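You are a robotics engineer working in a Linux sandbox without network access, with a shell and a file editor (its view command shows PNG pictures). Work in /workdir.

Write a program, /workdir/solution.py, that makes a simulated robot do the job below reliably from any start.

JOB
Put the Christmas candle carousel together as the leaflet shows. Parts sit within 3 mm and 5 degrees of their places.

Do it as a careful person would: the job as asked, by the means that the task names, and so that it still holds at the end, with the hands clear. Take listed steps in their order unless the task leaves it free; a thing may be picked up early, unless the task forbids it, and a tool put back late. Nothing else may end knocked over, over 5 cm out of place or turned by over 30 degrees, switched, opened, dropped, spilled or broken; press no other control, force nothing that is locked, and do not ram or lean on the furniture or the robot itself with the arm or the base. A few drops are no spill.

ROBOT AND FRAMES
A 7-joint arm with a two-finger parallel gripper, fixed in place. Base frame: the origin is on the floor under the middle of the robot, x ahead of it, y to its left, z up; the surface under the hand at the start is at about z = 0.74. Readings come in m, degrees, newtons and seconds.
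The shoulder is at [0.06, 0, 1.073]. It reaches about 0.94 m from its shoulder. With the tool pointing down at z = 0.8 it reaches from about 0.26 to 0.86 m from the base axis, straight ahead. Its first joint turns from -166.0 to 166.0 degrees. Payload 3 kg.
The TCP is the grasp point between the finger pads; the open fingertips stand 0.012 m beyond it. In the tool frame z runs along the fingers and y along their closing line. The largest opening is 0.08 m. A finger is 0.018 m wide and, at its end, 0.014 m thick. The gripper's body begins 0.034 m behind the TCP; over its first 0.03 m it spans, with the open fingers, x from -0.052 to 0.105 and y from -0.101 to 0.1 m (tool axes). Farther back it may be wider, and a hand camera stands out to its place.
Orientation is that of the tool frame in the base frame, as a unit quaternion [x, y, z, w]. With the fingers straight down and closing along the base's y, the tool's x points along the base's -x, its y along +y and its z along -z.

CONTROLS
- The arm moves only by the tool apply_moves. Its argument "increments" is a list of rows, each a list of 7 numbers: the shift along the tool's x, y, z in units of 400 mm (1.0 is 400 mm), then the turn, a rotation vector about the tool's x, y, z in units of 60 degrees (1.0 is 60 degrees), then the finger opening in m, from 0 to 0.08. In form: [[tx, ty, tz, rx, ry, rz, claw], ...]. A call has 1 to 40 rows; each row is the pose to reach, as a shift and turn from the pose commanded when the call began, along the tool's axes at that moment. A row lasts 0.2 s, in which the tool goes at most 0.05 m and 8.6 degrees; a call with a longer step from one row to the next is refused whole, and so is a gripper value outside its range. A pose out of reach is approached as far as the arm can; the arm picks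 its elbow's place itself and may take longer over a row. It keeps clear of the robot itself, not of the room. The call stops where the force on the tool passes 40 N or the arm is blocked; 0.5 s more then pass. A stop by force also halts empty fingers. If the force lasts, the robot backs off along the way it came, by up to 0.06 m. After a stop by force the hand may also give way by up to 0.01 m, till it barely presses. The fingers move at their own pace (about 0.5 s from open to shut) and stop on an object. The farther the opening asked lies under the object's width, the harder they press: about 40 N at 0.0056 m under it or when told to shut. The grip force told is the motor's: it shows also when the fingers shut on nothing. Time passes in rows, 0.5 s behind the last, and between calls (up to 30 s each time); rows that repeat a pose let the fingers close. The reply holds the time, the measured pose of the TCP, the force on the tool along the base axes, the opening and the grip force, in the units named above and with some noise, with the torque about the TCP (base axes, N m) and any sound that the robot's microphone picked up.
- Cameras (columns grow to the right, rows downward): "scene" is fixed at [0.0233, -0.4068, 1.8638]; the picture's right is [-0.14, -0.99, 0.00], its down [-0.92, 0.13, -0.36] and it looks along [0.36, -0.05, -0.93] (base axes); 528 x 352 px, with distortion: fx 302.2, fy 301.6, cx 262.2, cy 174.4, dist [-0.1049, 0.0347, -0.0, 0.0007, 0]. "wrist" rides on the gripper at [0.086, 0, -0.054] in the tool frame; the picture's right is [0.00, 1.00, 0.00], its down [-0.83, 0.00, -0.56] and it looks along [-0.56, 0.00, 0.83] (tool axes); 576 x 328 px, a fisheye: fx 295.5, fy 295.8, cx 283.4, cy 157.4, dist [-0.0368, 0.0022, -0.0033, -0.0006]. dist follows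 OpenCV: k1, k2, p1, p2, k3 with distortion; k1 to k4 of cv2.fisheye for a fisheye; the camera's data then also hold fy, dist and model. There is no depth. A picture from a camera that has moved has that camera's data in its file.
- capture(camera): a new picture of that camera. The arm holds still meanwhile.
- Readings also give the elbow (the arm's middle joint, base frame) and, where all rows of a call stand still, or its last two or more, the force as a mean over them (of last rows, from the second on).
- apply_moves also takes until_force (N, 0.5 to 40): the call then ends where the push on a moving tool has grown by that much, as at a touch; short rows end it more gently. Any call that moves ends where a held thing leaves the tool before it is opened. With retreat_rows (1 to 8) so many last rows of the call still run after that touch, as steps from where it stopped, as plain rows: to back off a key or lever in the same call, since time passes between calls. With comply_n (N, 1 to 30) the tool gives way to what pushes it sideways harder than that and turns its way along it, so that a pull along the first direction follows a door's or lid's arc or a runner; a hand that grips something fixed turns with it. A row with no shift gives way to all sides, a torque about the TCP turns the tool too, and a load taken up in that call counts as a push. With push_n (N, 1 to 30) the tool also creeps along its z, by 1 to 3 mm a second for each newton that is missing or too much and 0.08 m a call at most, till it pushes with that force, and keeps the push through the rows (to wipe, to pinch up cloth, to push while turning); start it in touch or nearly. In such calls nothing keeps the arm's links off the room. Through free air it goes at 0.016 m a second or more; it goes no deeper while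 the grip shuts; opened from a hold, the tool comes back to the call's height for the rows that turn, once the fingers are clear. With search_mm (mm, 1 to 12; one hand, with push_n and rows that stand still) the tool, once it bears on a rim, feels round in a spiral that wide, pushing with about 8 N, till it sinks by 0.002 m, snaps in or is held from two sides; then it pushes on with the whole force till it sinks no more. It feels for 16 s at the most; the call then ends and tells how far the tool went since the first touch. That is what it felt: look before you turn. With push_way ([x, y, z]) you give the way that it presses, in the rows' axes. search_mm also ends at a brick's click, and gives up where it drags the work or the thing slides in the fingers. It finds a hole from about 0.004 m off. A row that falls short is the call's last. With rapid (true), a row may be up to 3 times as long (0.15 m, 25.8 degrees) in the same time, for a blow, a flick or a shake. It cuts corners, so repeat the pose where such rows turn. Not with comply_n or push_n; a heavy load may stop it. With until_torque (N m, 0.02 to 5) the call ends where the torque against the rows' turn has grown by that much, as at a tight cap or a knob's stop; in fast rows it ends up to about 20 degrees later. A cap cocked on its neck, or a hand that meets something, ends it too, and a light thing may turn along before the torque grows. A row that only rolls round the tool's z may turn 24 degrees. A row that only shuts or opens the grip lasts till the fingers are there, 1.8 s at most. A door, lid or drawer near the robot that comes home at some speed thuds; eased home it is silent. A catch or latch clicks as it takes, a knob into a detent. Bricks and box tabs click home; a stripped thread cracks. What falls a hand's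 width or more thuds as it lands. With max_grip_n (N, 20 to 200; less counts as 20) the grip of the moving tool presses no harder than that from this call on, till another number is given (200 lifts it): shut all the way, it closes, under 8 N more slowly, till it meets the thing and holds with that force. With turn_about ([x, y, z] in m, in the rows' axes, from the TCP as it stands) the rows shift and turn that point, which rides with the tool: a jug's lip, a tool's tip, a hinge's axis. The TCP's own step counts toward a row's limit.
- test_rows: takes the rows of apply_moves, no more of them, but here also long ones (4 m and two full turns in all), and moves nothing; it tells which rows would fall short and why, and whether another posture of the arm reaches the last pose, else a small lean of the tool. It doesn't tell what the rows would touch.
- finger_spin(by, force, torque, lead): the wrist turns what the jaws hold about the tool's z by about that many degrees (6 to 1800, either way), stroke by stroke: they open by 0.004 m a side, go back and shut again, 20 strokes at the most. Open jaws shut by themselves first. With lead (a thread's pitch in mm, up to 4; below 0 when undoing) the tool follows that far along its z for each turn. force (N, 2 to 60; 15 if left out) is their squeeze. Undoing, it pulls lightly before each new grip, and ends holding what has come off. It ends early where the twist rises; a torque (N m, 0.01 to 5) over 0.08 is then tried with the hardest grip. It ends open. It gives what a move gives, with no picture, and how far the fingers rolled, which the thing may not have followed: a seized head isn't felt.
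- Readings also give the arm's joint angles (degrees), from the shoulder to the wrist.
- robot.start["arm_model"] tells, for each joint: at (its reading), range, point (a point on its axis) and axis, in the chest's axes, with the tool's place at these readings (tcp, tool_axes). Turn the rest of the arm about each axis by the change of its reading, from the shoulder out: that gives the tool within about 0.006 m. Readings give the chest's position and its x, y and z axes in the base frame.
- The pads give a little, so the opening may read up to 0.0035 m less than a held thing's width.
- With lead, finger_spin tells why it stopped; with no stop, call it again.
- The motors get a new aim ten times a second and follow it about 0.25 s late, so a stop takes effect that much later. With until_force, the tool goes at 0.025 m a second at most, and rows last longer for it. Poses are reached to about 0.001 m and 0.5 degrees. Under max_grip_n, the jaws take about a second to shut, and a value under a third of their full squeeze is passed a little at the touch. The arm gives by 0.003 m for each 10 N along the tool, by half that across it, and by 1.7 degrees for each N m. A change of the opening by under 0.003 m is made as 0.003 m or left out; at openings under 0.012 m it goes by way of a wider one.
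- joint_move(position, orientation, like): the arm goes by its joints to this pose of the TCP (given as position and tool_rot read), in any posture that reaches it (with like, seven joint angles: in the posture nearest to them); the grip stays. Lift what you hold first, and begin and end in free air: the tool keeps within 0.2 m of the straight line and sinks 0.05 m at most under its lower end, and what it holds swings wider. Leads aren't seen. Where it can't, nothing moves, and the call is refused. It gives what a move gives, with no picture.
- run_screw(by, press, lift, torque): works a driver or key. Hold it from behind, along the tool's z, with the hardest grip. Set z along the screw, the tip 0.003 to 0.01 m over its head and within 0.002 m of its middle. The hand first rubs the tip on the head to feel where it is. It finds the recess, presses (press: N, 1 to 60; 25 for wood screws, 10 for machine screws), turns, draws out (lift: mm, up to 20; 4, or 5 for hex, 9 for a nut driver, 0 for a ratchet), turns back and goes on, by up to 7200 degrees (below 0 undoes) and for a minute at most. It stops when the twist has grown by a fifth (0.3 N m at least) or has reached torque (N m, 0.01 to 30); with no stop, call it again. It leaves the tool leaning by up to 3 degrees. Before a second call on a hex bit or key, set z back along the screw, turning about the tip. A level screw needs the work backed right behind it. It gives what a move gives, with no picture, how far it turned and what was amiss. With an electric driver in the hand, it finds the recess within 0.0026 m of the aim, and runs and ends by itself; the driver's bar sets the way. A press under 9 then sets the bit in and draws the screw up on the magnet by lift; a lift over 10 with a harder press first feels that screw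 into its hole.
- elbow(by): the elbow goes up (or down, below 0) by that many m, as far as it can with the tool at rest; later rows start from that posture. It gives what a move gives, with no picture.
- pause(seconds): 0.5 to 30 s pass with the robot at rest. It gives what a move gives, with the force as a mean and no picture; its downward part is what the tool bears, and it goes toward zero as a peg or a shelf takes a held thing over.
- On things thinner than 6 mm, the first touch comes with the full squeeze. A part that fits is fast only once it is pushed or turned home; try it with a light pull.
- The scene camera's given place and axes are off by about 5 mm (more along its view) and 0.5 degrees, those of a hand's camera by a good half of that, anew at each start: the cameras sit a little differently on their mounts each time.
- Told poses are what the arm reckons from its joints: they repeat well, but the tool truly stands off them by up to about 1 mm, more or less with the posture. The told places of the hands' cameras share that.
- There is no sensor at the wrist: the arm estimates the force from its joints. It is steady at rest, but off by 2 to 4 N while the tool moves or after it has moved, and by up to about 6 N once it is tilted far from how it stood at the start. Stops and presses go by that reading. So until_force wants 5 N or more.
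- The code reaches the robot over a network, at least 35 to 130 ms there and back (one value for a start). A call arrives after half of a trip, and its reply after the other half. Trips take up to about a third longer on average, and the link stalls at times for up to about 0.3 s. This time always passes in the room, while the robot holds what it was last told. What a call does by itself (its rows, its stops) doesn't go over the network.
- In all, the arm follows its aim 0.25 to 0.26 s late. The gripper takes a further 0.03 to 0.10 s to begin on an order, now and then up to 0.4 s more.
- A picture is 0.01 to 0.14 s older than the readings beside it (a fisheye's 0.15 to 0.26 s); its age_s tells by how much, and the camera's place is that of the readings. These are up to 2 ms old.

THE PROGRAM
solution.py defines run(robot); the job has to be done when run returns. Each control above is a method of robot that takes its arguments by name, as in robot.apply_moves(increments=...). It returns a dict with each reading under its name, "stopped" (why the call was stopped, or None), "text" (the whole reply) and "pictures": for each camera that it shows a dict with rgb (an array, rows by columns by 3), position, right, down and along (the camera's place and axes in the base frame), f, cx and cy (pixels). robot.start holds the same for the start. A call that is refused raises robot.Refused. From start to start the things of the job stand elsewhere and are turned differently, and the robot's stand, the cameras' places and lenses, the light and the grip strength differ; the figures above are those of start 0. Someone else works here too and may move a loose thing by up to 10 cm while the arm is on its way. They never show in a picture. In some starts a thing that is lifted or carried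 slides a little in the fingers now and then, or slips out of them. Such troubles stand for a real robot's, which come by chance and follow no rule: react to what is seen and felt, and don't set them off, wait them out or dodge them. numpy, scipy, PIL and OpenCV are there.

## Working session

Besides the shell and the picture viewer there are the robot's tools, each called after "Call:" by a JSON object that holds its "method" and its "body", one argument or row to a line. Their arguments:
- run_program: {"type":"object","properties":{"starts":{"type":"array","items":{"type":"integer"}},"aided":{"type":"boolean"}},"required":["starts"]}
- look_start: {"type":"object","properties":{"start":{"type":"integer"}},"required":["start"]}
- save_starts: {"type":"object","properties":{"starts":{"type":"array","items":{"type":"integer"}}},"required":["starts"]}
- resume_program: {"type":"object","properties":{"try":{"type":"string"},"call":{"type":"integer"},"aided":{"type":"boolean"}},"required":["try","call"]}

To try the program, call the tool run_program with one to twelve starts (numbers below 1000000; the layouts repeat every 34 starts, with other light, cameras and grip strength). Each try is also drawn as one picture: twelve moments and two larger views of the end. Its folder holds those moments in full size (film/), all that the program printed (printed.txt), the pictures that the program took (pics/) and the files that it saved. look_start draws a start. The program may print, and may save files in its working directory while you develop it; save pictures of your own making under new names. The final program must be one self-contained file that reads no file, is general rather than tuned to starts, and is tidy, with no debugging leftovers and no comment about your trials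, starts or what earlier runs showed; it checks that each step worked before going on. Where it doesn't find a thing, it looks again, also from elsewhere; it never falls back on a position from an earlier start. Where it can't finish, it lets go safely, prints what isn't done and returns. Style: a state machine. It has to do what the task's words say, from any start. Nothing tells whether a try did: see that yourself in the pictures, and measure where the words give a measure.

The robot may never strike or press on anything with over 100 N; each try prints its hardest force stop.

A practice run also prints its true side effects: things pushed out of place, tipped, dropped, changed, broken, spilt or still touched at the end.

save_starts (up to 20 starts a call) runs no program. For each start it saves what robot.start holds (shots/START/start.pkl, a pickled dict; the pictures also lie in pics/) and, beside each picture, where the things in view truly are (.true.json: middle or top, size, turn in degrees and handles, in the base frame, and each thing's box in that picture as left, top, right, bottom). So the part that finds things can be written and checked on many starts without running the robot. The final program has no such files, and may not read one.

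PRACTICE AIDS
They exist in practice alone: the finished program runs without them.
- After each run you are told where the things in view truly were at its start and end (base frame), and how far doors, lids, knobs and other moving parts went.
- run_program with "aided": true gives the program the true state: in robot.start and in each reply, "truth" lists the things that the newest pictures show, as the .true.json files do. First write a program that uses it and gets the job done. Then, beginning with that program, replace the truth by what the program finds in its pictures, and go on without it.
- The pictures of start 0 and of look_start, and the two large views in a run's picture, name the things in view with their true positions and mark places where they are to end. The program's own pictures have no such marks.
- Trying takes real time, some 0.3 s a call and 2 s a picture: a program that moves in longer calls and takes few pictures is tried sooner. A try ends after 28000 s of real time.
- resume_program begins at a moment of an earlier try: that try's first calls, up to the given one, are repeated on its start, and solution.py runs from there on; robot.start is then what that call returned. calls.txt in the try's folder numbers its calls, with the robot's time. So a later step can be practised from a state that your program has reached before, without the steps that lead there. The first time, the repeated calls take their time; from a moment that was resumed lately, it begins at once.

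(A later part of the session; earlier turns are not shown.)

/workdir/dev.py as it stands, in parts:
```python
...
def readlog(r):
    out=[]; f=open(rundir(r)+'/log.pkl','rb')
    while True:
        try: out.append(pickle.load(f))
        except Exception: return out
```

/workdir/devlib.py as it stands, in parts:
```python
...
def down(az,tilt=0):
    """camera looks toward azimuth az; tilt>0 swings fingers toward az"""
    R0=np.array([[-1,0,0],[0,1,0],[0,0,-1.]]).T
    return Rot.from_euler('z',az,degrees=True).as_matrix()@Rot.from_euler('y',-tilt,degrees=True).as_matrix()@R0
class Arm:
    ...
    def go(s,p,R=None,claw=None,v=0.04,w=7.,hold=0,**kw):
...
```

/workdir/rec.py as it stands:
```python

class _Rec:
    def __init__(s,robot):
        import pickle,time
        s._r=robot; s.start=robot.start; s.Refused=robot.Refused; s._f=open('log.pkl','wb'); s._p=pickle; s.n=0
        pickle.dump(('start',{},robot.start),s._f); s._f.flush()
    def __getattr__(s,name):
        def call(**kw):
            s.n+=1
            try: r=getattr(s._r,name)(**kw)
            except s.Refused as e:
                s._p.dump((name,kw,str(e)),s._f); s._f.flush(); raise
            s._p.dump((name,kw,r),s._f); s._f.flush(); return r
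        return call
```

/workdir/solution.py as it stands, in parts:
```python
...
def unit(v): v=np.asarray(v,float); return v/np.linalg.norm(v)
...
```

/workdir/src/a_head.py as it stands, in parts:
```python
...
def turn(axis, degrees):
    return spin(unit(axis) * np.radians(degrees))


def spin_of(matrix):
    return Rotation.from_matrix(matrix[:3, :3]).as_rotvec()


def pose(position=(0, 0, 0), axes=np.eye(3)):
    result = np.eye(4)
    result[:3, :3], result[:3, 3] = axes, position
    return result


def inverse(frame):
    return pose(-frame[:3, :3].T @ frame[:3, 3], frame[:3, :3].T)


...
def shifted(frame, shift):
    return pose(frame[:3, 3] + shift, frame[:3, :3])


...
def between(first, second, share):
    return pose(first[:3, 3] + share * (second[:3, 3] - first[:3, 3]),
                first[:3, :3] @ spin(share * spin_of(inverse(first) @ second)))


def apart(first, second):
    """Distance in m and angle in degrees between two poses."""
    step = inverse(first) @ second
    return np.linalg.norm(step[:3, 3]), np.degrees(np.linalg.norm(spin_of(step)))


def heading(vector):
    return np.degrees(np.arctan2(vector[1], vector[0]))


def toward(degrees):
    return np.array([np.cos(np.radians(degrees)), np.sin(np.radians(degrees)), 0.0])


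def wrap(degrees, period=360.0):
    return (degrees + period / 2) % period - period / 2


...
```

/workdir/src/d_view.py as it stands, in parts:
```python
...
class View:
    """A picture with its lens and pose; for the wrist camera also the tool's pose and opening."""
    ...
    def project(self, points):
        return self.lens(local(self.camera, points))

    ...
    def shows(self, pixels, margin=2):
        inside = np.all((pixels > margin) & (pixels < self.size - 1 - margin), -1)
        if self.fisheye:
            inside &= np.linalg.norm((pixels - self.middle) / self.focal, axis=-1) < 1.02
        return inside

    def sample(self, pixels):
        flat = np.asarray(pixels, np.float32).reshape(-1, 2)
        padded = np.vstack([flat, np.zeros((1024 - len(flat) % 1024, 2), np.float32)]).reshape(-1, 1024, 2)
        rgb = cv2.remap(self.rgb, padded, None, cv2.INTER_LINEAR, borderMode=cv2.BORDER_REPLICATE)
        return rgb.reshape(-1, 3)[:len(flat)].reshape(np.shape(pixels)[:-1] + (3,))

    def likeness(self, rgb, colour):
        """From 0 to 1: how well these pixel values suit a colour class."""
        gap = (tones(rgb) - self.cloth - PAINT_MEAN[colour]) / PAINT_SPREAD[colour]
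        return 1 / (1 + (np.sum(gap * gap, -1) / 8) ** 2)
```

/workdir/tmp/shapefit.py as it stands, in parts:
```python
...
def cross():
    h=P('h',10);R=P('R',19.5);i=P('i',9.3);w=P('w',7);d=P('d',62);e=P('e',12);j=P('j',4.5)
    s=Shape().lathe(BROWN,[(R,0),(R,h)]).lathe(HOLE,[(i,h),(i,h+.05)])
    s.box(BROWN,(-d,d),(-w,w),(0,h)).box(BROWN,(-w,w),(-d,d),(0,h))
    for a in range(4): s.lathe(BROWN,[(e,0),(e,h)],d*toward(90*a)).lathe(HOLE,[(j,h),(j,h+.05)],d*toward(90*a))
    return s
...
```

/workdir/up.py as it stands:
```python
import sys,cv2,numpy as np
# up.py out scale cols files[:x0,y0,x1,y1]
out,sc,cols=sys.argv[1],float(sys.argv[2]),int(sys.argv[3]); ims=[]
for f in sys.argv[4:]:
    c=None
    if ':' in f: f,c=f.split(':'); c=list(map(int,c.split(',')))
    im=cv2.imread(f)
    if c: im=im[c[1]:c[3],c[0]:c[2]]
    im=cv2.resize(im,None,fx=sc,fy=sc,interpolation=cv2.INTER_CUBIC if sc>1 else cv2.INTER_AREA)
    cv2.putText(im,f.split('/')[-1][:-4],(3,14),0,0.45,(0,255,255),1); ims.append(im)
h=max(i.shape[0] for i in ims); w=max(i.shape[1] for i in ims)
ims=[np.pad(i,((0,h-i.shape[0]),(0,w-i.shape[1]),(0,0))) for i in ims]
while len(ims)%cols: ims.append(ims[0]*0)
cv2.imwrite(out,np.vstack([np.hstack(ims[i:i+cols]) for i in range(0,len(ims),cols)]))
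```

Call:
{"method": "run_program", "body": {
  "starts": [2],
  "aided": true
}}

```text
start 2: the program ran to its end; ended at 78 s after 60 calls; force stops 1, the hardest at 40 N; side effects: none; picture: runs/008_start2/film.png
truly, at the start (base frame, m): carousel base middle [0.38, 0.381, 0.777], turned -47.0 degrees; carousel turntable middle [0.674, 0.265, 0.814], turned 132.0 degrees; snowman figure middle [0.314, 0.239, 0.766], turned -88.0 degrees; carol singer figure middle [0.489, 0.047, 0.769], turned -159.0 degrees; carol singer figure middle [0.645, 0.119, 0.769], turned 148.0 degrees; carousel post middle [0.496, 0.28, 0.805], turned -35.0 degrees; small candle middle [0.463, 0.235, 0.782], turned -35.0 degrees; carousel post middle [0.537, 0.252, 0.805], turned -35.0 degrees; small candle middle [0.504, 0.206, 0.782], turned -35.0 degrees; carousel post middle [0.577, 0.223, 0.805], turned -35.0 degrees; small candle middle [0.545, 0.177, 0.782], turned -35.0 degrees; carousel post middle [0.618, 0.194, 0.805], turned -35.0 degrees; small candle middle [0.586, 0.148, 0.782], turned -35.0 degrees; carousel cross middle [0.162, 0.452, 0.745], turned 148.0 degrees; fan hub middle [0.383, 0.621, 0.751], turned -97.0 degrees; fan vane middle [0.118, 0.713, 0.758], turned 156.0 degrees
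truly, at the end (base frame, m): carousel base middle [0.38, 0.381, 0.777], turned -47.0 degrees; carousel turntable middle [0.706, 0.324, 0.814], turned 133.0 degrees; snowman figure middle [0.314, 0.239, 0.766], turned -88.0 degrees; carol singer figure middle [0.489, 0.047, 0.769], turned -159.0 degrees; carol singer figure middle [0.645, 0.119, 0.769], turned 148.0 degrees; carousel post middle [0.496, 0.28, 0.805], turned -35.0 degrees; small candle middle [0.463, 0.235, 0.782], turned -35.0 degrees; carousel post middle [0.537, 0.252, 0.805], turned -35.0 degrees; small candle middle [0.504, 0.206, 0.782], turned -35.0 degrees; carousel post middle [0.577, 0.223, 0.805], turned -35.0 degrees; small candle middle [0.545, 0.177, 0.782], turned -35.0 degrees; carousel post middle [0.618, 0.194, 0.805], turned -35.0 degrees; small candle middle [0.586, 0.148, 0.782], turned -35.0 degrees; carousel cross middle [0.162, 0.452, 0.745], turned 148.0 degrees; fan hub middle [0.383, 0.621, 0.751], turned -97.0 degrees; fan vane middle [0.118, 0.713, 0.758], turned 156.0 degrees
 [6.6, 11.7, 42.2, 137.6, -13.7, 34.4, 49.3] None
go [0.3796 0.38   0.8869] err [0.4 0.9 0.3] [0.1  0.12 0.33] F [1.7, 0.1, -1.0] w 0.0 g 20.9 t 64.8 [7.1, 12.5, 41.7, 137.6, -14.6, 33.9, 50.0] None
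go [0.3796 0.38   0.8849] err [0.3 1.1 0.3] [0.1  0.12 0.21] F [1.8, 1.3, -0.7] w 0.0 g 20.3 t 65.7 [7.3, 12.8, 41.5, 137.6, -15.0, 33.7, 50.3] None
go [0.3796 0.38   0.8829] err [0.4 0.9 0.4] [0.1  0.12 0.21] F [1.8, 0.7, -0.3] w 0.0 g 21.0 t 66.5 [7.4, 13.1, 41.2, 137.6, -15.4, 33.5, 50.6] None
go [0.3796 0.38   0.8829] err [  0.1   0.5 -55.5] [0.1  0.12 0.21] F [0.4, -0.8, -0.5] w 0.0 g 0.0 t 71.2 [13.3, 21.7, 33.5, 136.7, -26.0, 27.4, 58.1] stopped in row 11: the force on the tool passed its limit at 40 N (the readings are from after the stop); the commanded pose is now the measured one
['elbow: [0.226, 0.086, 1.341]', "joints allow a turn about the tool's z of: [120.0, -290.0]", 'stops so far: 1, the hardest at 40 N', 'stopped in row 11: the force on the tool passed its limit at 40 N (the readings are from after the stop); the commanded pose is now the measured one']
time: 71.2
position: [0.3797, 0.3805, 0.8274]
tool_rot: [-0.089, 0.996, 0.001, -0.001]
contact_force: [0.4, -0.8, -0.5]
mean force: [0.99, 0.65, -0.59]
moment: [0.0, -0.01, 0.06]
width: 0.0
grasp_force: 0.0
joint angles: [13.3, 21.7, 33.5, 136.7, -26.0, 27.4, 58.1]
elbow: [0.226, 0.086, 1.341]
joints allow a turn about the tool's z of: [120.0, -290.0]
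chest position: [0.0001, -0.0001, 1.0731]
chest axes: [[1.0, 0.0, 0.0], [0.0, 1.0, 0.0], [0.0, 0.0, 1.0]]
stops so far: 1, the hardest at 40 N
stopped in row 11: the force on the tool passed its limit at 40 N (the readings are from after the stop); the commanded pose is now the measured one
go [0.3797 0.3805 0.8274] err [0.  0.1 0. ] [ 0.11  0.01 -0.  ] F [0.4, -0.8, -0.4] w 0.0 g 0.0 t 72.7 [13.3, 21.7, 33.5, 136.7, -26.0, 27.3, 58.1] None
go [0.3797 0.3805 0.8304] err [ 0.1  0.1 -0.1] [ 0.   -0.    0.11] F [1.7, 0.9, -0.7] w 0.0 g 0.1 t 74.0 [13.0, 21.3, 33.9, 136.8, -25.4, 27.6, 57.7] None
go [0.3797 0.3805 0.8334] err [ 0.2  0.1 -0.1] [0. 0. 0.] F [1.2, 1.5, -1.8] w 0.0 g 0.0 t 75.2 [12.7, 20.8, 34.3, 136.9, -24.9, 27.9, 57.3] None
go [0.3797 0.3805 0.8334] err [ 0.2  0.1 -0.1] [ 0.   -0.    0.11] F [1.2, 1.5, -1.8] w 0.0399 g 0.0 t 76.7 [12.7, 20.8, 34.3, 136.9, -24.9, 27.9, 57.3] None
go [0.3797 0.3805 0.8834] err [ 0.3 -0.9 -0.5] [ 0.11  0.01 -0.  ] F [-0.5, 0.7, -0.5] w 0.0399 g 0.0 t 77.9 [7.9, 12.9, 40.7, 137.8, -14.9, 33.3, 50.2] None
```

```bash
cd /workdir; grep -E "^go|fine|stopped" runs/008_start2/printed.txt | sed -E 's/\[[^]]*\] None//' | cut -c1-150 | head -42; python3 up.py tmp/a.png 1.1 5 $(ls runs/008_start2/pics/*wrist.png | sed -n 2,11p | sed 's/$/:125,0,455,328/')
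```

```text
go [0.3997 0.359  1.0303] err [0.  0.  0.1] [0. 0. 0.] F [0.0, 0.0, 0.0] w 0.0801 g 0.1 t 0.8 
go [0.0261 0.5482 0.98  ] err [ 0.1 -0.1 -0.6] [0.11 0.04 0.07] F [2.0, 0.4, 1.2] w 0.0801 g 0.0 t 3.8 
go [0.0261 0.5482 0.98  ] err [ 0.  -0.1 -0.1] [0.11 0.04 0.07] F [1.2, -0.2, -0.7] w 0.0227 g 0.0 t 5.1 
go [0.0339 0.5254 0.8065] err [ 0.3 -0.7 -0.1] [ 0.22 -0.04 -0.21] F [2.2, -0.2, -1.1] w 0.0227 g 0.0 t 7.0 
go [0.029  0.5396 0.7749] err [ 0.2  0.1 -0.2] [ 0.09 -0.07 -0.25] F [2.6, 0.4, -1.7] w 0.0227 g 0.1 t 8.1 
go [0.0269 0.5457 0.7613] err [ 0.1 -0.9  1.3] [ 0.09 -0.07 -0.25] F [1.8, 1.1, -1.3] w 0.0227 g 0.0 t 9.8 [76.4, 36.2, 13.6, 137.5, -5.6, -16.7, 51.8
["joints allow a turn about the tool's z of: [150.0, -340.0]", "stopped in row 4: the force on the tool changed by as much as was asked; the commanded
go [0.0269 0.5457 0.7613] err [0.4 0.3 1.6] [-0.11 -0.04 -0.  ] F [0.7, -2.5, 4.4] w 0.0227 g 0.0 t 10.7 
   fine [0.0004 0.0003 0.0016]
go [0.0266 0.5454 0.7597] err [0.8 0.4 3.1] [-0.07 -0.14 -0.03] F [1.5, -0.5, 6.5] w 0.0224 g 0.1 t 11.5 
   fine [0.0005 0.0001 0.0015]
go [0.0261 0.5453 0.7582] err [1.3 0.5 4.5] [-0.07 -0.14 -0.03] F [1.4, -1.0, 8.7] w 0.022 g 0.1 t 12.4 
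   fine [0.0005 0.0001 0.0014]
go [0.0274 0.5458 0.7627] err [-0.9  0.  -0.6] [0.2  0.18 0.06] F [2.8, -3.5, 7.6] w 0.0115 g 28.9 t 14.6 
go [0.0274 0.5458 0.8027] err [-1.1 -0.5 -5.1] [-0.08  0.19  0.16] F [2.0, 0.1, -0.6] w 0.0115 g 28.9 t 16.5 
go [0.0263 0.5453 0.8376] err [-0.1  0.4  0. ] [-0.14 -0.29  0.07] F [0.0, 1.1, -1.4] w 0.0115 g 29.1 t 18.1 
go [0.0269 0.5457 0.8013] err [-0.4  0.4  0.8] [-0.21  0.11  0.07] F [2.0, -0.1, -2.0] w 0.0115 g 28.9 t 30.6 
go [0.0269 0.5457 0.7643] err [ 0.3 -0.   0.5] [0.31 0.06 0.06] F [1.5, 0.4, -2.6] w 0.0115 g 29.2 t 32.0 
go [0.0269 0.5457 0.7643] err [ 0.3 -0.   0.4] [ 0.33 -0.05 -0.  ] F [1.4, 0.4, -2.5] w 0.0224 g 0.0 t 33.5 
go [0.0339 0.5254 0.8065] err [ 1.  -0.1  0.6] [ 0.33 -0.05 -0.  ] F [2.5, 0.5, -1.3] w 0.0224 g 0.1 t 34.6 
go [0.0339 0.5254 1.    ] err [-0.2 -0.1  0.6] [ 0.12 -0.12 -0.  ] F [2.0, 0.0, -0.4] w 0.0224 g 0.0 t 36.8 
go [0.6735 0.265  1.    ] err [1.4 1.5 0.2] [0.21 0.25 0.33] F [0.7, 0.7, -1.1] w 0.0224 g 0.0 t 41.0 
go [0.6735 0.265  0.91  ] err [ 0.   1.6 -0.3] [0.09 0.24 0.33] F [0.6, 1.6, -1.4] w 0.0403 g 0.0 t 42.5 
go [0.6735 0.265  0.863 ] err [0.8 0.9 0.7] [0.22 0.13 0.21] F [1.3, -0.7, -1.7] w 0.0403 g 0.0 t 43.8 
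go [0.6727 0.2641 0.8623] err [0.9 1.2 0.4] [0.22 0.13 0.21] F [0.9, 0.9, -0.1] w 0.0403 g 0.0 t 44.6 
   fine [ 0.0001  0.0003 -0.0003]
go [0.6726 0.2638 0.8626] err [1.  1.5 0.1] [0.22 0.13 0.21] F [0.8, 0.9, 0.0] w 0.0403 g 0.0 t 45.5 
   fine [ 0.0001  0.0003 -0.0003]
go [0.6725 0.2635 0.8629] err [ 1.1  1.8 -0.2] [0.22 0.13 0.21] F [0.9, 0.9, 0.0] w 0.0403 g 0.0 t 46.4 
   fine [ 0.0001  0.0003 -0.0003]
go [0.6725 0.2635 0.8629] err [1.1 1.7 0.6] [0.22 0.13 0.21] F [2.6, 0.0, -0.2] w 0.0 g 20.2 t 48.4 
go [0.6725 0.2635 1.0229] err [ 0.6  1.1 -0.2] [0.22 0.13 0.21] F [1.2, 0.3, -1.8] w 0.0 g 20.2 t 50.2 
go [0.3802 0.381  1.025 ] err [ 0.   0.4 -0.3] [0.1  0.12 0.21] F [0.3, 0.4, -0.3] w 0.0 g 20.5 t 52.8 
go [0.3802 0.381  0.943 ] err [0.2 0.4 0.6] [0.1  0.12 0.21] F [2.4, 0.8, -1.7] w 0.0 g 20.5 t 54.0 
go [0.38   0.3806 0.9424] err [0.4 0.7 0.9] [0.1  0.12 0.21] F [3.1, -0.2, -2.2] w 0.0 g 20.7 t 54.9 
   fine [0.0002 0.0003 0.0003]
go [0.3798 0.3803 0.9421] err [0.6 1.  0.1] [0.1  0.12 0.33] F [1.5, 1.2, 0.2] w 0.0 g 20.3 t 55.7 
   fine [ 0.0002  0.0003 -0.0008]
go [0.3796 0.38   0.9429] err [1.4 0.4 0.4] [0.1  0.12 0.21] F [1.3, 1.4, 0.1] w 0.0 g 20.6 t 56.6 
   fine [ 0.0008 -0.0006  0.0003]
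go [0.3796 0.38   0.9389] err [0.1 0.7 0.3] [0.1  0.12 0.33] F [2.7, -0.2, -0.2] w 0.0 g 20.5 t 57.9 
go [0.3796 0.38   0.9349] err [0.6 1.  0.9] [0.1  0.12 0.21] F [2.3, -0.4, -0.1] w 0.0 g 20.5 t 58.9 
```

View /workdir/tmp/a.png

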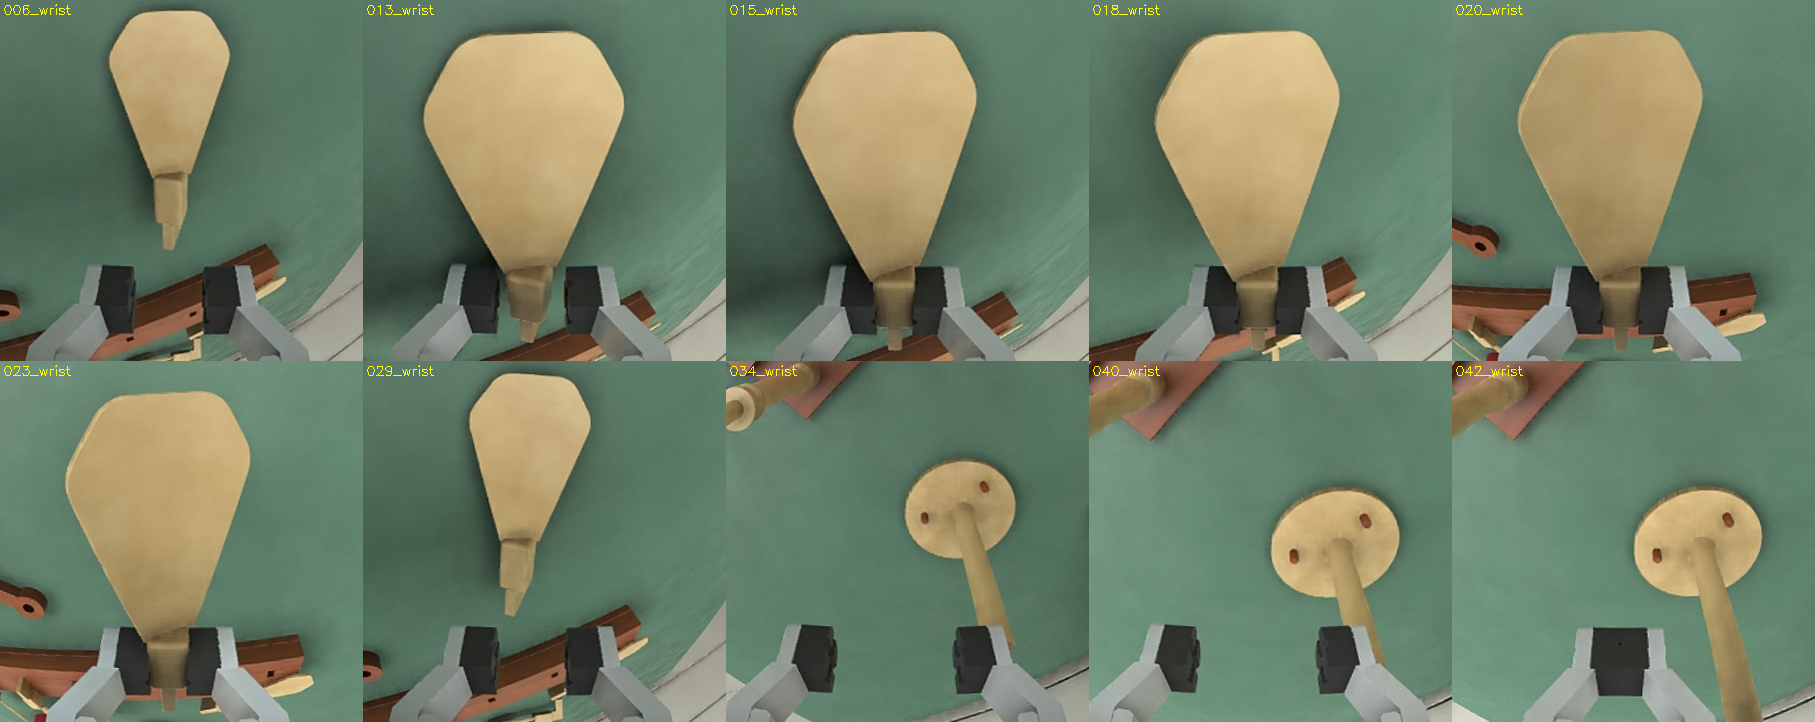

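```bash
cd /workdir; cat > ex.py <<'E'
def run(robot):
    import io,contextlib
    robot=_Rec(robot); a=Arm(robot)
    snap=lambda: robot.capture(camera='wrist')
    with contextlib.redirect_stdout(io.StringIO()):
        a.go([0.38,0.38,0.93],down(45),hold=1); snap()
        for i in range(20): a.go(a.p+[0.00015,0,0])
        for i in range(12): a.go(a.p+[0,0.0006,0])
        for i in range(12): a.go(a.p+[0,-0.0006,0])
        p=a.p.copy()
        for i in range(6): a.go(p+[0,0,0.005]); a.go(p)
        for i in range(6): a.go(p+np.random.randn(3)*0.005); a.go(p)
        for i in range(3): a.go(p,hold=5)
E
cat devlib.py rec.py ex.py > solution.py
```

```text
(no output)
```

Call:
{"method": "run_program", "body": {
  "starts": [2],
  "aided": true
}}

```text
start 2: the program ran to its end; ended at 68 s after 73 calls; force stops 0; side effects: none; picture: runs/009_start2/film.png
truly, at the start (base frame, m): carousel base middle [0.38, 0.381, 0.777], turned -47.0 degrees; carousel turntable middle [0.674, 0.265, 0.814], turned 132.0 degrees; snowman figure middle [0.314, 0.239, 0.766], turned -88.0 degrees; carol singer figure middle [0.489, 0.047, 0.769], turned -159.0 degrees; carol singer figure middle [0.645, 0.119, 0.769], turned 148.0 degrees; carousel post middle [0.496, 0.28, 0.805], turned -35.0 degrees; small candle middle [0.463, 0.235, 0.782], turned -35.0 degrees; carousel post middle [0.537, 0.252, 0.805], turned -35.0 degrees; small candle middle [0.504, 0.206, 0.782], turned -35.0 degrees; carousel post middle [0.577, 0.223, 0.805], turned -35.0 degrees; small candle middle [0.545, 0.177, 0.782], turned -35.0 degrees; carousel post middle [0.618, 0.194, 0.805], turned -35.0 degrees; small candle middle [0.586, 0.148, 0.782], turned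 -35.0 degrees; carousel cross middle [0.162, 0.452, 0.745], turned 148.0 degrees; fan hub middle [0.383, 0.621, 0.751], turned -97.0 degrees; fan vane middle [0.118, 0.713, 0.758], turned 156.0 degrees
truly, at the end (base frame, m): carousel base middle [0.38, 0.381, 0.777], turned -47.0 degrees; carousel turntable middle [0.674, 0.265, 0.814], turned 132.0 degrees; snowman figure middle [0.314, 0.239, 0.766], turned -88.0 degrees; carol singer figure middle [0.489, 0.047, 0.769], turned -159.0 degrees; carol singer figure middle [0.645, 0.119, 0.769], turned 148.0 degrees; carousel post middle [0.496, 0.28, 0.805], turned -35.0 degrees; small candle middle [0.463, 0.235, 0.782], turned -35.0 degrees; carousel post middle [0.537, 0.252, 0.805], turned -35.0 degrees; small candle middle [0.504, 0.206, 0.782], turned -35.0 degrees; carousel post middle [0.577, 0.223, 0.805], turned -35.0 degrees; small candle middle [0.545, 0.177, 0.782], turned -35.0 degrees; carousel post middle [0.618, 0.194, 0.805], turned -35.0 degrees; small candle middle [0.586, 0.148, 0.782], turned -35.0 degrees; carousel cross middle [0.162, 0.452, 0.745], turned 148.0 degrees; fan hub middle [0.383, 0.621, 0.751], turned -97.0 degrees; fan vane middle [0.118, 0.713, 0.758], turned 156.0 degrees
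```

```bash
cd /workdir; python3 -c "
from dev import *
for n,k,r in readlog(9):
    if n=='apply_moves': print((np.array(k['increments'][-1][:3])*400).round(2),((np.array(r['position'])-[.38,.38,.93])*1000).round(1),r['joint angles'],r['elbow'],r['contact_force'])
"
```

```text
[ 19.7  21.  100.3] [ 0.4  0.  -0.2] [47.2, 3.8, 2.7, 137.1, -0.4, 39.2, 5.3] [0.1269, 0.0778, 1.3829] [2.5, 0.0, -0.1]
[-0.11 -0.11  0.  ] [ 0.4 -0.1  0. ] [47.2, 3.8, 2.7, 137.1, -0.4, 39.2, 5.4] [0.1269, 0.0778, 1.3829] [2.5, 0.0, -0.1]
[-0.11 -0.11  0.  ] [ 0.4 -0.1 -0.1] [47.2, 3.8, 2.7, 137.1, -0.4, 39.2, 5.4] [0.1269, 0.0778, 1.3829] [2.6, -0.1, -0.2]
[-0.11 -0.11  0.  ] [ 0.4 -0.1 -0.1] [47.2, 3.8, 2.7, 137.1, -0.4, 39.2, 5.4] [0.1269, 0.0778, 1.3829] [2.6, -0.1, -0.1]
[-0.11 -0.11  0.  ] [ 0.4 -0.1 -0.1] [47.2, 3.8, 2.7, 137.1, -0.4, 39.2, 5.4] [0.1269, 0.0778, 1.3829] [2.6, 0.0, -0.1]
[-0.11 -0.11  0.  ] [ 0.4 -0.1 -0.1] [47.2, 3.8, 2.7, 137.1, -0.4, 39.2, 5.4] [0.1269, 0.0778, 1.3829] [2.5, -0.1, -0.1]
[-0.11 -0.11  0.  ] [ 0.4 -0.1 -0.1] [47.2, 3.8, 2.7, 137.1, -0.4, 39.2, 5.4] [0.1269, 0.0778, 1.3829] [2.6, -0.1, -0.1]
[-0.11 -0.11  0.  ] [ 0.4 -0.1 -0.1] [47.2, 3.8, 2.7, 137.1, -0.4, 39.2, 5.4] [0.1269, 0.0778, 1.3829] [2.5, -0.1, -0.1]
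[-0.11 -0.11  0.  ] [ 1.5 -0.2 -0.2] [47.1, 3.9, 2.7, 137.0, -0.4, 39.3, 5.2] [0.1279, 0.078, 1.383] [1.2, 0.9, -1.8]
[-0.11 -0.11  0.  ] [ 1.1  0.1 -0.1] [47.1, 3.8, 2.7, 137.0, -0.4, 39.2, 5.3] [0.1269, 0.0779, 1.3829] [0.8, 2.1, -1.7]
[-0.11 -0.11  0.  ] [ 1.1  0.1 -0.1] [47.1, 3.8, 2.7, 137.0, -0.4, 39.2, 5.3] [0.1269, 0.0779, 1.3829] [0.7, 2.1, -1.8]
[-0.11 -0.11  0.  ] [ 1.1  0.1 -0.1] [47.1, 3.8, 2.7, 137.0, -0.4, 39.2, 5.3] [0.1269, 0.0779, 1.3829] [0.8, 2.1, -1.8]
[-0.11 -0.11  0.  ] [ 1.1  0.1 -0.1] [47.1, 3.8, 2.7, 137.0, -0.4, 39.2, 5.3] [0.1269, 0.0779, 1.3829] [0.9, 2.1, -1.8]
[-0.11 -0.11  0.  ] [ 2.6 -0.4  0.1] [47.0, 3.9, 2.6, 136.9, -0.4, 39.3, 5.1] [0.128, 0.0789, 1.383] [1.4, 0.1, -1.0]
[-0.11 -0.11  0.  ] [ 2.6 -0.4  0.1] [47.0, 3.9, 2.6, 136.9, -0.4, 39.3, 5.2] [0.128, 0.0789, 1.383] [1.4, 0.2, -1.0]
[-0.11 -0.11  0.  ] [ 2.6 -0.4  0.1] [47.0, 3.9, 2.6, 136.9, -0.4, 39.3, 5.2] [0.128, 0.0789, 1.383] [1.5, 0.3, -1.0]
[-0.11 -0.11  0.  ] [ 2.6 -0.3  0.1] [47.0, 3.9, 2.6, 136.9, -0.4, 39.3, 5.2] [0.128, 0.0789, 1.383] [1.4, 0.2, -1.1]
[-0.11 -0.11  0.  ] [ 2.6 -0.4  0.1] [47.0, 3.9, 2.6, 136.9, -0.4, 39.3, 5.2] [0.128, 0.0789, 1.383] [1.4, 0.2, -1.0]
[-0.11 -0.11  0.  ] [ 2.6 -0.4  0.1] [47.0, 3.9, 2.6, 136.9, -0.4, 39.3, 5.2] [0.128, 0.0789, 1.383] [1.4, 0.2, -1.1]
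[-0.11 -0.11  0.  ] [ 2.6 -0.4  0.1] [47.0, 3.9, 2.6, 136.9, -0.4, 39.3, 5.2] [0.128, 0.0789, 1.383] [1.4, 0.2, -1.1]
[-0.11 -0.11  0.  ] [ 2.6 -0.4  0.1] [47.0, 3.9, 2.6, 136.9, -0.4, 39.3, 5.2] [0.128, 0.0789, 1.383] [1.4, 0.3, -1.1]
[-0.42  0.42  0.  ] [3.3 0.4 0.1] [47.0, 4.1, 2.6, 136.7, -0.4, 39.3, 5.1] [0.129, 0.079, 1.3819] [0.9, 0.3, -1.4]
[-0.42  0.42  0.  ] [2.7 1.4 0.1] [47.1, 4.1, 2.7, 136.6, -0.4, 39.4, 5.3] [0.129, 0.079, 1.3819] [0.7, -0.2, -1.4]
[-0.42  0.42  0.  ] [2.7 1.3 0.1] [47.1, 4.1, 2.7, 136.6, -0.4, 39.3, 5.3] [0.129, 0.079, 1.3819] [0.8, -0.2, -1.4]
[-0.42  0.42  0.  ] [3.2 2.7 0.1] [47.1, 4.3, 2.7, 136.4, -0.4, 39.4, 5.4] [0.129, 0.0801, 1.382] [1.6, 2.0, -0.9]
[-0.42  0.42  0.  ] [3.3 2.6 0.2] [47.1, 4.3, 2.7, 136.4, -0.4, 39.4, 5.3] [0.129, 0.0801, 1.382] [1.6, 1.9, -0.9]
[-0.42  0.42  0.  ] [3.3 2.6 0.2] [47.1, 4.3, 2.7, 136.4, -0.4, 39.4, 5.3] [0.129, 0.0801, 1.382] [1.6, 1.9, -0.9]
[-0.42  0.42  0.  ] [ 3.2  4.1 -0.1] [47.2, 4.5, 2.8, 136.1, -0.5, 39.5, 5.5] [0.1302, 0.0811, 1.382] [1.4, 1.7, -1.0]
[-0.42  0.42  0.  ] [ 3.3  4.  -0.1] [47.2, 4.5, 2.8, 136.2, -0.5, 39.5, 5.5] [0.1302, 0.0811, 1.382] [1.4, 1.6, -0.9]
[-0.42  0.42  0.  ] [2.6 5.1 0.1] [47.2, 4.5, 2.8, 136.1, -0.5, 39.5, 5.6] [0.1302, 0.0811, 1.382] [1.4, 0.1, -0.8]
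[-0.42  0.42  0.  ] [2.6 5.  0. ] [47.2, 4.5, 2.8, 136.1, -0.5, 39.5, 5.6] [0.1302, 0.0811, 1.382] [1.4, 0.0, -0.8]
[-0.42  0.42  0.  ] [2.5 6.1 0.1] [47.3, 4.6, 2.9, 135.9, -0.5, 39.6, 5.7] [0.13, 0.0821, 1.3809] [0.7, 1.1, -2.5]
[-0.42  0.42  0.  ] [2.6 6.1 0.2] [47.3, 4.6, 2.9, 135.9, -0.5, 39.6, 5.7] [0.13, 0.0821, 1.3809] [0.7, 1.1, -2.5]
[ 0.42 -0.42  0.  ] [2.6 6.1 0.1] [47.3, 4.6, 2.9, 135.9, -0.5, 39.6, 5.7] [0.13, 0.0821, 1.3809] [0.7, 1.2, -2.6]
[ 0.42 -0.42  0.  ] [3.  5.3 0.4] [47.2, 4.6, 2.8, 136.0, -0.5, 39.5, 5.6] [0.1298, 0.0811, 1.381] [-0.1, 0.1, -1.7]
[ 0.42 -0.42  0.  ] [2.9 5.4 0.5] [47.2, 4.6, 2.8, 136.0, -0.5, 39.6, 5.6] [0.1298, 0.0811, 1.381] [-0.1, 0.2, -1.6]
[ 0.42 -0.42  0.  ] [2.8 4.6 0.1] [47.1, 4.5, 2.8, 136.1, -0.5, 39.5, 5.5] [0.1299, 0.081, 1.3821] [1.4, 0.2, -0.6]
[ 0.42 -0.42  0.  ] [3.3 3.8 0.3] [47.1, 4.4, 2.8, 136.2, -0.5, 39.5, 5.4] [0.1299, 0.081, 1.3821] [0.5, -0.1, -1.3]
[ 0.42 -0.42  0.  ] [3.2 3.9 0.4] [47.1, 4.4, 2.8, 136.2, -0.5, 39.5, 5.4] [0.1299, 0.081, 1.3821] [0.5, -0.1, -1.3]
[ 0.42 -0.42  0.  ] [2.9 2.6 0.2] [47.0, 4.2, 2.8, 136.4, -0.4, 39.4, 5.3] [0.1292, 0.0799, 1.3819] [1.0, -0.1, -1.1]
[ 0.42 -0.42  0.  ] [2.9 2.7 0.1] [47.0, 4.3, 2.8, 136.4, -0.4, 39.4, 5.3] [0.1292, 0.0799, 1.3819] [1.0, -0.1, -1.2]
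[ 0.42 -0.42  0.  ] [2.6 1.9 0.2] [47.0, 4.2, 2.8, 136.6, -0.4, 39.3, 5.3] [0.1292, 0.0799, 1.3819] [1.1, 1.6, -0.3]
[ 0.42 -0.42  0.  ] [ 3.4  0.9 -0.1] [46.9, 4.1, 2.7, 136.6, -0.4, 39.3, 5.2] [0.129, 0.0792, 1.3819] [1.0, 1.2, -0.2]
[ 0.42 -0.42  0.  ] [ 3.3  1.  -0.1] [47.0, 4.1, 2.7, 136.6, -0.4, 39.3, 5.2] [0.129, 0.0792, 1.3819] [1.1, 1.3, -0.2]
[ 0.42 -0.42  0.  ] [ 3.  -0.5 -0.1] [46.9, 3.9, 2.7, 136.9, -0.4, 39.3, 5.1] [0.128, 0.0792, 1.383] [0.5, 0.5, -0.9]
[ 0.  0. -5.] [ 2.8 -0.8  5.1] [46.9, 3.3, 2.8, 136.7, -0.4, 40.0, 5.1] [0.1262, 0.076, 1.3839] [0.3, 1.5, -1.4]
[0. 0. 5.] [ 3.  -0.3  0.6] [46.8, 3.9, 2.8, 136.8, -0.4, 39.3, 5.1] [0.1279, 0.078, 1.3831] [2.4, 1.0, -2.0]
[ 0.  0. -5.] [ 3.  -0.4  5.1] [46.8, 3.4, 2.8, 136.7, -0.4, 40.0, 5.1] [0.126, 0.0761, 1.384] [1.9, 0.6, -0.8]
[0. 0. 5.] [ 3.2 -0.3 -0.2] [46.8, 4.0, 2.8, 136.8, -0.4, 39.3, 5.1] [0.1282, 0.0789, 1.383] [2.1, 0.9, -2.1]
[ 0.  0. -5.] [ 2.7 -0.5  5.2] [46.7, 3.4, 2.9, 136.7, -0.4, 40.0, 5.1] [0.1261, 0.076, 1.3842] [0.2, 1.3, -1.6]
[0. 0. 5.] [ 3.1 -0.1  0.3] [46.7, 4.0, 2.9, 136.8, -0.4, 39.3, 5.1] [0.1279, 0.079, 1.3831] [0.9, 1.1, -2.1]
[ 0.  0. -5.] [ 2.9 -0.4  4.9] [46.7, 3.4, 3.0, 136.7, -0.4, 40.0, 5.1] [0.1261, 0.076, 1.3841] [1.8, 0.9, -1.1]
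[0. 0. 5.] [ 3.2 -0.2  0.2] [46.6, 4.0, 3.0, 136.8, -0.4, 39.3, 5.1] [0.128, 0.0789, 1.3832] [1.5, -0.7, 0.6]
[ 0.  0. -5.] [ 2.8 -0.5  5. ] [46.6, 3.3, 3.0, 136.7, -0.4, 40.1, 5.1] [0.1261, 0.076, 1.3841] [0.5, 2.3, -2.3]
[0. 0. 5.] [ 3.1 -0.2  0.2] [46.6, 4.0, 3.0, 136.8, -0.5, 39.3, 5.1] [0.128, 0.079, 1.3829] [1.3, 0.1, -0.3]
[ 0.  0. -5.] [ 3.  -0.4  5.2] [46.5, 3.3, 3.1, 136.7, -0.4, 40.1, 5.1] [0.1261, 0.076, 1.384] [1.2, 0.4, -1.2]
[0. 0. 5.] [3.3 0.  0.7] [46.5, 3.9, 3.1, 136.8, -0.5, 39.3, 5.1] [0.1281, 0.0779, 1.3832] [1.4, -0.3, -0.8]
[ 9.78 -4.11  6.4 ] [ -1.7 -10.1  -6.7] [46.3, 3.3, 3.0, 139.0, -0.4, 37.7, 4.8] [0.1259, 0.0751, 1.384] [1.0, 0.3, -1.1]
[-9.78  4.11 -6.4 ] [3.1 0.  0. ] [46.4, 4.0, 3.2, 136.8, -0.5, 39.3, 5.2] [0.1289, 0.0791, 1.3822] [1.4, -0.8, -1.0]
[-11.81   1.36  -2.19] [10.   9.2  1.9] [46.4, 5.5, 3.3, 134.4, -0.6, 40.2, 5.3] [0.134, 0.085, 1.38] [2.2, 0.4, -1.1]
[11.81 -1.36  2.19] [ 2.7 -0.4  0.3] [46.2, 3.9, 3.4, 136.9, -0.5, 39.2, 5.1] [0.1281, 0.0781, 1.383] [1.1, 1.1, -1.0]
[-2.28 -0.67 -0.24] [4.7 0.6 0.1] [46.2, 4.2, 3.3, 136.5, -0.5, 39.4, 5.1] [0.1292, 0.079, 1.3819] [0.6, 0.5, 0.1]
[2.28 0.67 0.24] [ 2.8 -0.5  0.2] [46.2, 3.9, 3.4, 136.9, -0.5, 39.3, 5.2] [0.1279, 0.0782, 1.383] [0.9, 0.8, 0.0]
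[-9.06  3.72 -2.66] [6.4 8.9 2.2] [46.4, 5.1, 3.6, 134.9, -0.6, 40.2, 5.6] [0.1319, 0.0829, 1.38] [1.4, 0.9, -0.3]
[ 9.06 -3.72  2.66] [ 3.1  0.1 -0.2] [46.1, 4.0, 3.5, 136.8, -0.5, 39.2, 5.2] [0.1291, 0.0791, 1.3819] [0.6, 1.8, -1.4]
[  9.19 -10.68  -3.09] [  4.  -13.9   3.1] [45.4, 2.2, 3.1, 138.6, -0.3, 39.2, 3.9] [0.123, 0.07, 1.386] [0.7, 0.8, -0.7]
[-9.19 10.68  3.09] [ 2.9 -0.4 -0.1] [45.9, 4.0, 3.7, 136.8, -0.6, 39.3, 5.3] [0.1288, 0.0791, 1.3819] [0.6, 1.5, -1.5]
[ 3.24 -5.7  -2.96] [ 4.2 -6.6  3.6] [45.6, 2.9, 3.5, 137.6, -0.4, 39.6, 4.5] [0.125, 0.074, 1.3839] [0.3, 0.9, -0.3]
[-3.24  5.7   2.96] [ 3.1 -0.1  0.1] [45.8, 4.0, 3.8, 136.8, -0.6, 39.3, 5.3] [0.129, 0.0792, 1.382] [2.0, 0.3, -0.9]
[0. 0. 0.] [2.8 0.  0. ] [45.9, 4.0, 3.8, 136.8, -0.5, 39.3, 5.2] [0.1291, 0.078, 1.3831] [2.6, 0.2, -1.1]
[0. 0. 0.] [2.8 0.  0. ] [45.9, 4.0, 3.8, 136.8, -0.5, 39.3, 5.2] [0.1291, 0.078, 1.3831] [2.5, 0.1, -1.0]
[0. 0. 0.] [2.8 0.  0. ] [45.9, 4.0, 3.8, 136.8, -0.5, 39.3, 5.2] [0.1291, 0.078, 1.3831] [2.5, 0.2, -1.0]
```

```bash
cd /workdir; cat > src/g_arm.py <<'E'
# ---------------------------------------------------------------- the arm

class Trouble(Exception):
    """A step did not work out."""


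def hand_axes(azimuth, lean=0.0):
    """Fingers down, camera looking toward the azimuth; a positive lean swings the fingers that way."""
    return turn(Z, azimuth) @ turn(Y, -lean) @ np.diag([-1.0, 1.0, -1.0])


class Kinematics:
    """Forward and inverse kinematics for many postures at once; angles in degrees."""

    def __init__(self, start):
        model, chest = start["arm_model"], np.array(start["chest position"])
        self.zero = np.array(model["at"], float)
        self.low, self.high = np.array(model["range"], float).T
        self.points, self.axes = np.array(model["point"]) + chest, unit(model["axis"])
        self.tool = pose(start["position"], Rotation.from_quat(start["tool_rot"]).as_matrix())
        self.shoulder = self.points[0]

    def forward(self, joints):
        """Tool poses, and a point and the direction of each joint's axis."""
        angles = np.radians(np.atleast_2d(joints) - self.zero)
        frames = np.tile(np.eye(4), (len(angles), 1, 1))
        step, points, axes = frames.copy(), [], []
        for point, axis, a in zip(self.points, self.axes, angles.T[:, :, None, None]):
            points.append(frames[:, :3, :3] @ point + frames[:, :3, 3])
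            axes.append(frames[:, :3, :3] @ axis)
            skew = np.cross(np.eye(3), axis)
            step[:, :3, :3] = np.eye(3) + np.sin(a) * skew + (1 - np.cos(a)) * (skew @ skew)
            step[:, :3, 3] = point - step[:, :3, :3] @ point
            frames = frames @ step
        return frames @ self.tool, np.stack(points, 1), np.stack(axes, 1)

    def strain(self, joints):
        """Per joint: how awkward a posture is."""
        near_limit = np.maximum(0, 1 - np.minimum(joints - self.low, self.high - joints) / (20, 20, 20, 14, 20, 25, 25))
        result = 3 * near_limit ** 2 + (joints / (1e3, 1e3, 70, 1e3, 130, 1e3, 1e3)) ** 2
        result[..., 3] += 3 * np.maximum(0, 1 - (joints[..., 3] - 27) / 25) ** 2
        result[..., 5] += 0.5 * np.exp(-(joints[..., 5] / 15) ** 2)
        return result

    def solve(self, goals, joints, rounds=36):
        """Postures near the given ones that reach the goals, and their strain (infinite where none does)."""
        goals, joints = np.array(goals), np.array(joints, float)
        for count in range(rounds):
            tools, points, axes = self.forward(joints)
            twists = Rotation.from_matrix(goals[:, :3, :3] @ tools[:, :3, :3].transpose(0, 2, 1)).as_rotvec()
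            error = np.hstack([goals[:, :3, 3] - tools[:, :3, 3], 0.3 * twists])
            slopes = np.concatenate([np.cross(axes, tools[:, None, :3, 3] - points), 0.3 * axes], 2)
            ease = np.clip(2 * (self.strain(joints - 0.5) - self.strain(joints + 0.5)), -0.1, 0.1) * (count < rounds - 6)
            wanted = error - np.einsum("njk,nj->nk", slopes, ease)
            square = slopes.transpose(0, 2, 1) @ slopes + 2e-4 * np.eye(6)
            step = ease + (slopes @ np.linalg.solve(square, wanted[:, :, None]))[:, :, 0]
            step *= np.minimum(1, 0.4 / (np.abs(step).max(1, keepdims=True) + 1e-9))
            joints = np.clip(joints + np.degrees(step), self.low + (3, 3, 3, 25, 3, 4, 4), self.high - 4)
        return joints, np.where(np.linalg.norm(error, axis=1) < 0.5 * MM, self.strain(joints).sum(1), np.inf)

    def postures(self, goals):
        """The easiest posture for each goal, and its strain."""
        goals = np.array(goals)
        bearing, seeds = heading((goals[:, :3, 3] - self.shoulder).T), []
        roll = wrap(bearing - heading(goals[:, :3, 1].T) + 135) - 45
        for side in (0, -1, 1):
            seed = np.tile([25.0 * side, 25, -35 * side, 110, 20 * side, 50, 0], (len(goals), 1))
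            seed[:, 0] += bearing
            seed[:, 6] = np.clip(roll, self.low[6] + 10, self.high[6] - 10)
            seeds.append(seed)
        joints, strain = self.solve(np.tile(goals, (3, 1, 1)), np.vstack(seeds))
        best = strain.reshape(3, -1).argmin(0) * len(goals) + np.arange(len(goals))
        return joints[best], strain[best]


class Arm:
    """Moves the tool to poses in the base frame and keeps the newest readings."""

    def __init__(self, robot):
        self.robot = robot
        self.kinematics = Kinematics(robot.start)
        self.claw = 0.08
        self._read(robot.start)
        self.aim = self.tool

    def _read(self, reply):
        self.tool = pose(reply["position"], Rotation.from_quat(reply["tool_rot"]).as_matrix())
        self.joints = np.array(reply["joint angles"], float)
        self.force = np.array(reply.get("mean force", reply["contact_force"]), float)
        self.opening = reply["width"]
        self.text = reply["text"]
        self.short = "out of reach" in self.text
        self.stopped = bool(reply["stopped"])
        if self.stopped or self.short:
            self.aim = self.tool

    def _rows(self, goals, **options):
        steps = [inverse(self.aim) @ goal for goal in goals]
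        rows = [[*map(float, step[:3, 3] / 0.4), *map(float, np.degrees(spin_of(step)) / 60), float(self.claw)]
                for step in steps]
        reply = self.robot.apply_moves(increments=rows, **options)
        self.aim = goals[-1]
        self._read(reply)

    def glide(self, *goals, step=0.04, degrees=7.5, rest=0, **options):
        """Goes through the goals in straight lines; tells whether it got to the last."""
        path = [self.aim]
        for goal in goals:
            start = path[-1]
            distance, bend = apart(start, goal)
            count = max(1, int(np.ceil(max(distance / step, bend / degrees))))
            path += [between(start, goal, (k + 1) / count) for k in range(count)]
        path = path[1:] + path[-1:] * rest
        for first in range(0, len(path), 40):
            self._rows(path[first:first + 40], **options)
            if self.stopped or self.short:
                return False
        return True

    def jump(self, goal, joints):
        """Goes by the joints; tells whether it got there."""
        try:
            reply = self.robot.joint_move(position=goal[:3, 3].tolist(), like=np.asarray(joints).tolist(),
                                          orientation=Rotation.from_matrix(goal[:3, :3]).as_quat().tolist())
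        except self.robot.Refused:
            return False
        self.aim = goal
        self._read(reply)
        return not self.stopped

    def fingers(self, opening, rest=1):
        self.claw = min(0.08, opening)
        self.glide(self.aim, rest=rest)


E
cat > ex.py <<'E'
MOUNT = pose((0.0862, 0, -0.0546), turn(Y, -34.22) @ turn(Z, 90))
def run(robot):
    import time
    robot=_Rec(robot); a=Arm(robot); K=a.kinematics; t0=time.time()
    v=View(robot.start['pictures']['scene'])
    g=np.stack(np.meshgrid(np.arange(-1,1,.01),np.arange(-1,1,.01),[0]),-1).reshape(-1,3); g=g[np.linalg.norm(g,axis=1)<0.8]
    px=v.project(g+[.06,0,.74]); w=v.shows(px)&(v.likeness(v.sample(px),GREEN)>0.7); az=heading(g[w].mean(0)); print('az',az)
    a.glide(shifted(a.aim,Z*max(0,1.08-a.aim[2,3])))
    def go(T):
        j,s=K.postures([T]); ok=a.jump(T,j[0]); print(ok,s.round(2),j[0].round(),np.abs(a.joints-j[0]).max().round(1),round(time.time()-t0,1))
        if not ok:
            mid=(a.joints+j[0])/2; print(' split',a.jump(K.forward(mid)[0][0],mid),a.jump(T,j[0]))
        robot.capture(camera='wrist')
    for d,r,z,l in [(0,.38,1.2,-34),(-50,.38,1.2,-34),(-52,.62,1.16,-28),(-26,.62,1.16,-28),(0,.62,1.16,-28),(26,.62,1.16,-28),(52,.62,1.16,-28),(50,.38,1.2,-34)]:
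        R=hand_axes(az+d,l); go(pose(np.array([.06,0,z])+r*toward(az+d)-R@MOUNT[:3,3],R))
    B=np.array([t for t in robot.start['truth'] if 'base' in t['name']][0]['centre']); B[2]=.76; az=heading(B-K.shoulder)
    for d,l,w in [(80,-10,0.04),(0,-25,0.012),(-80,-10,0.06)]:
        a.fingers(w)
        R=hand_axes(az+d,l); go(pose(B-R@(MOUNT[:3,3]+0.28*MOUNT[:3,2]),R))
E
cat src/a_* src/b_* src/d_* src/g_* rec.py ex.py > solution.py
```

```text
(no output)
```

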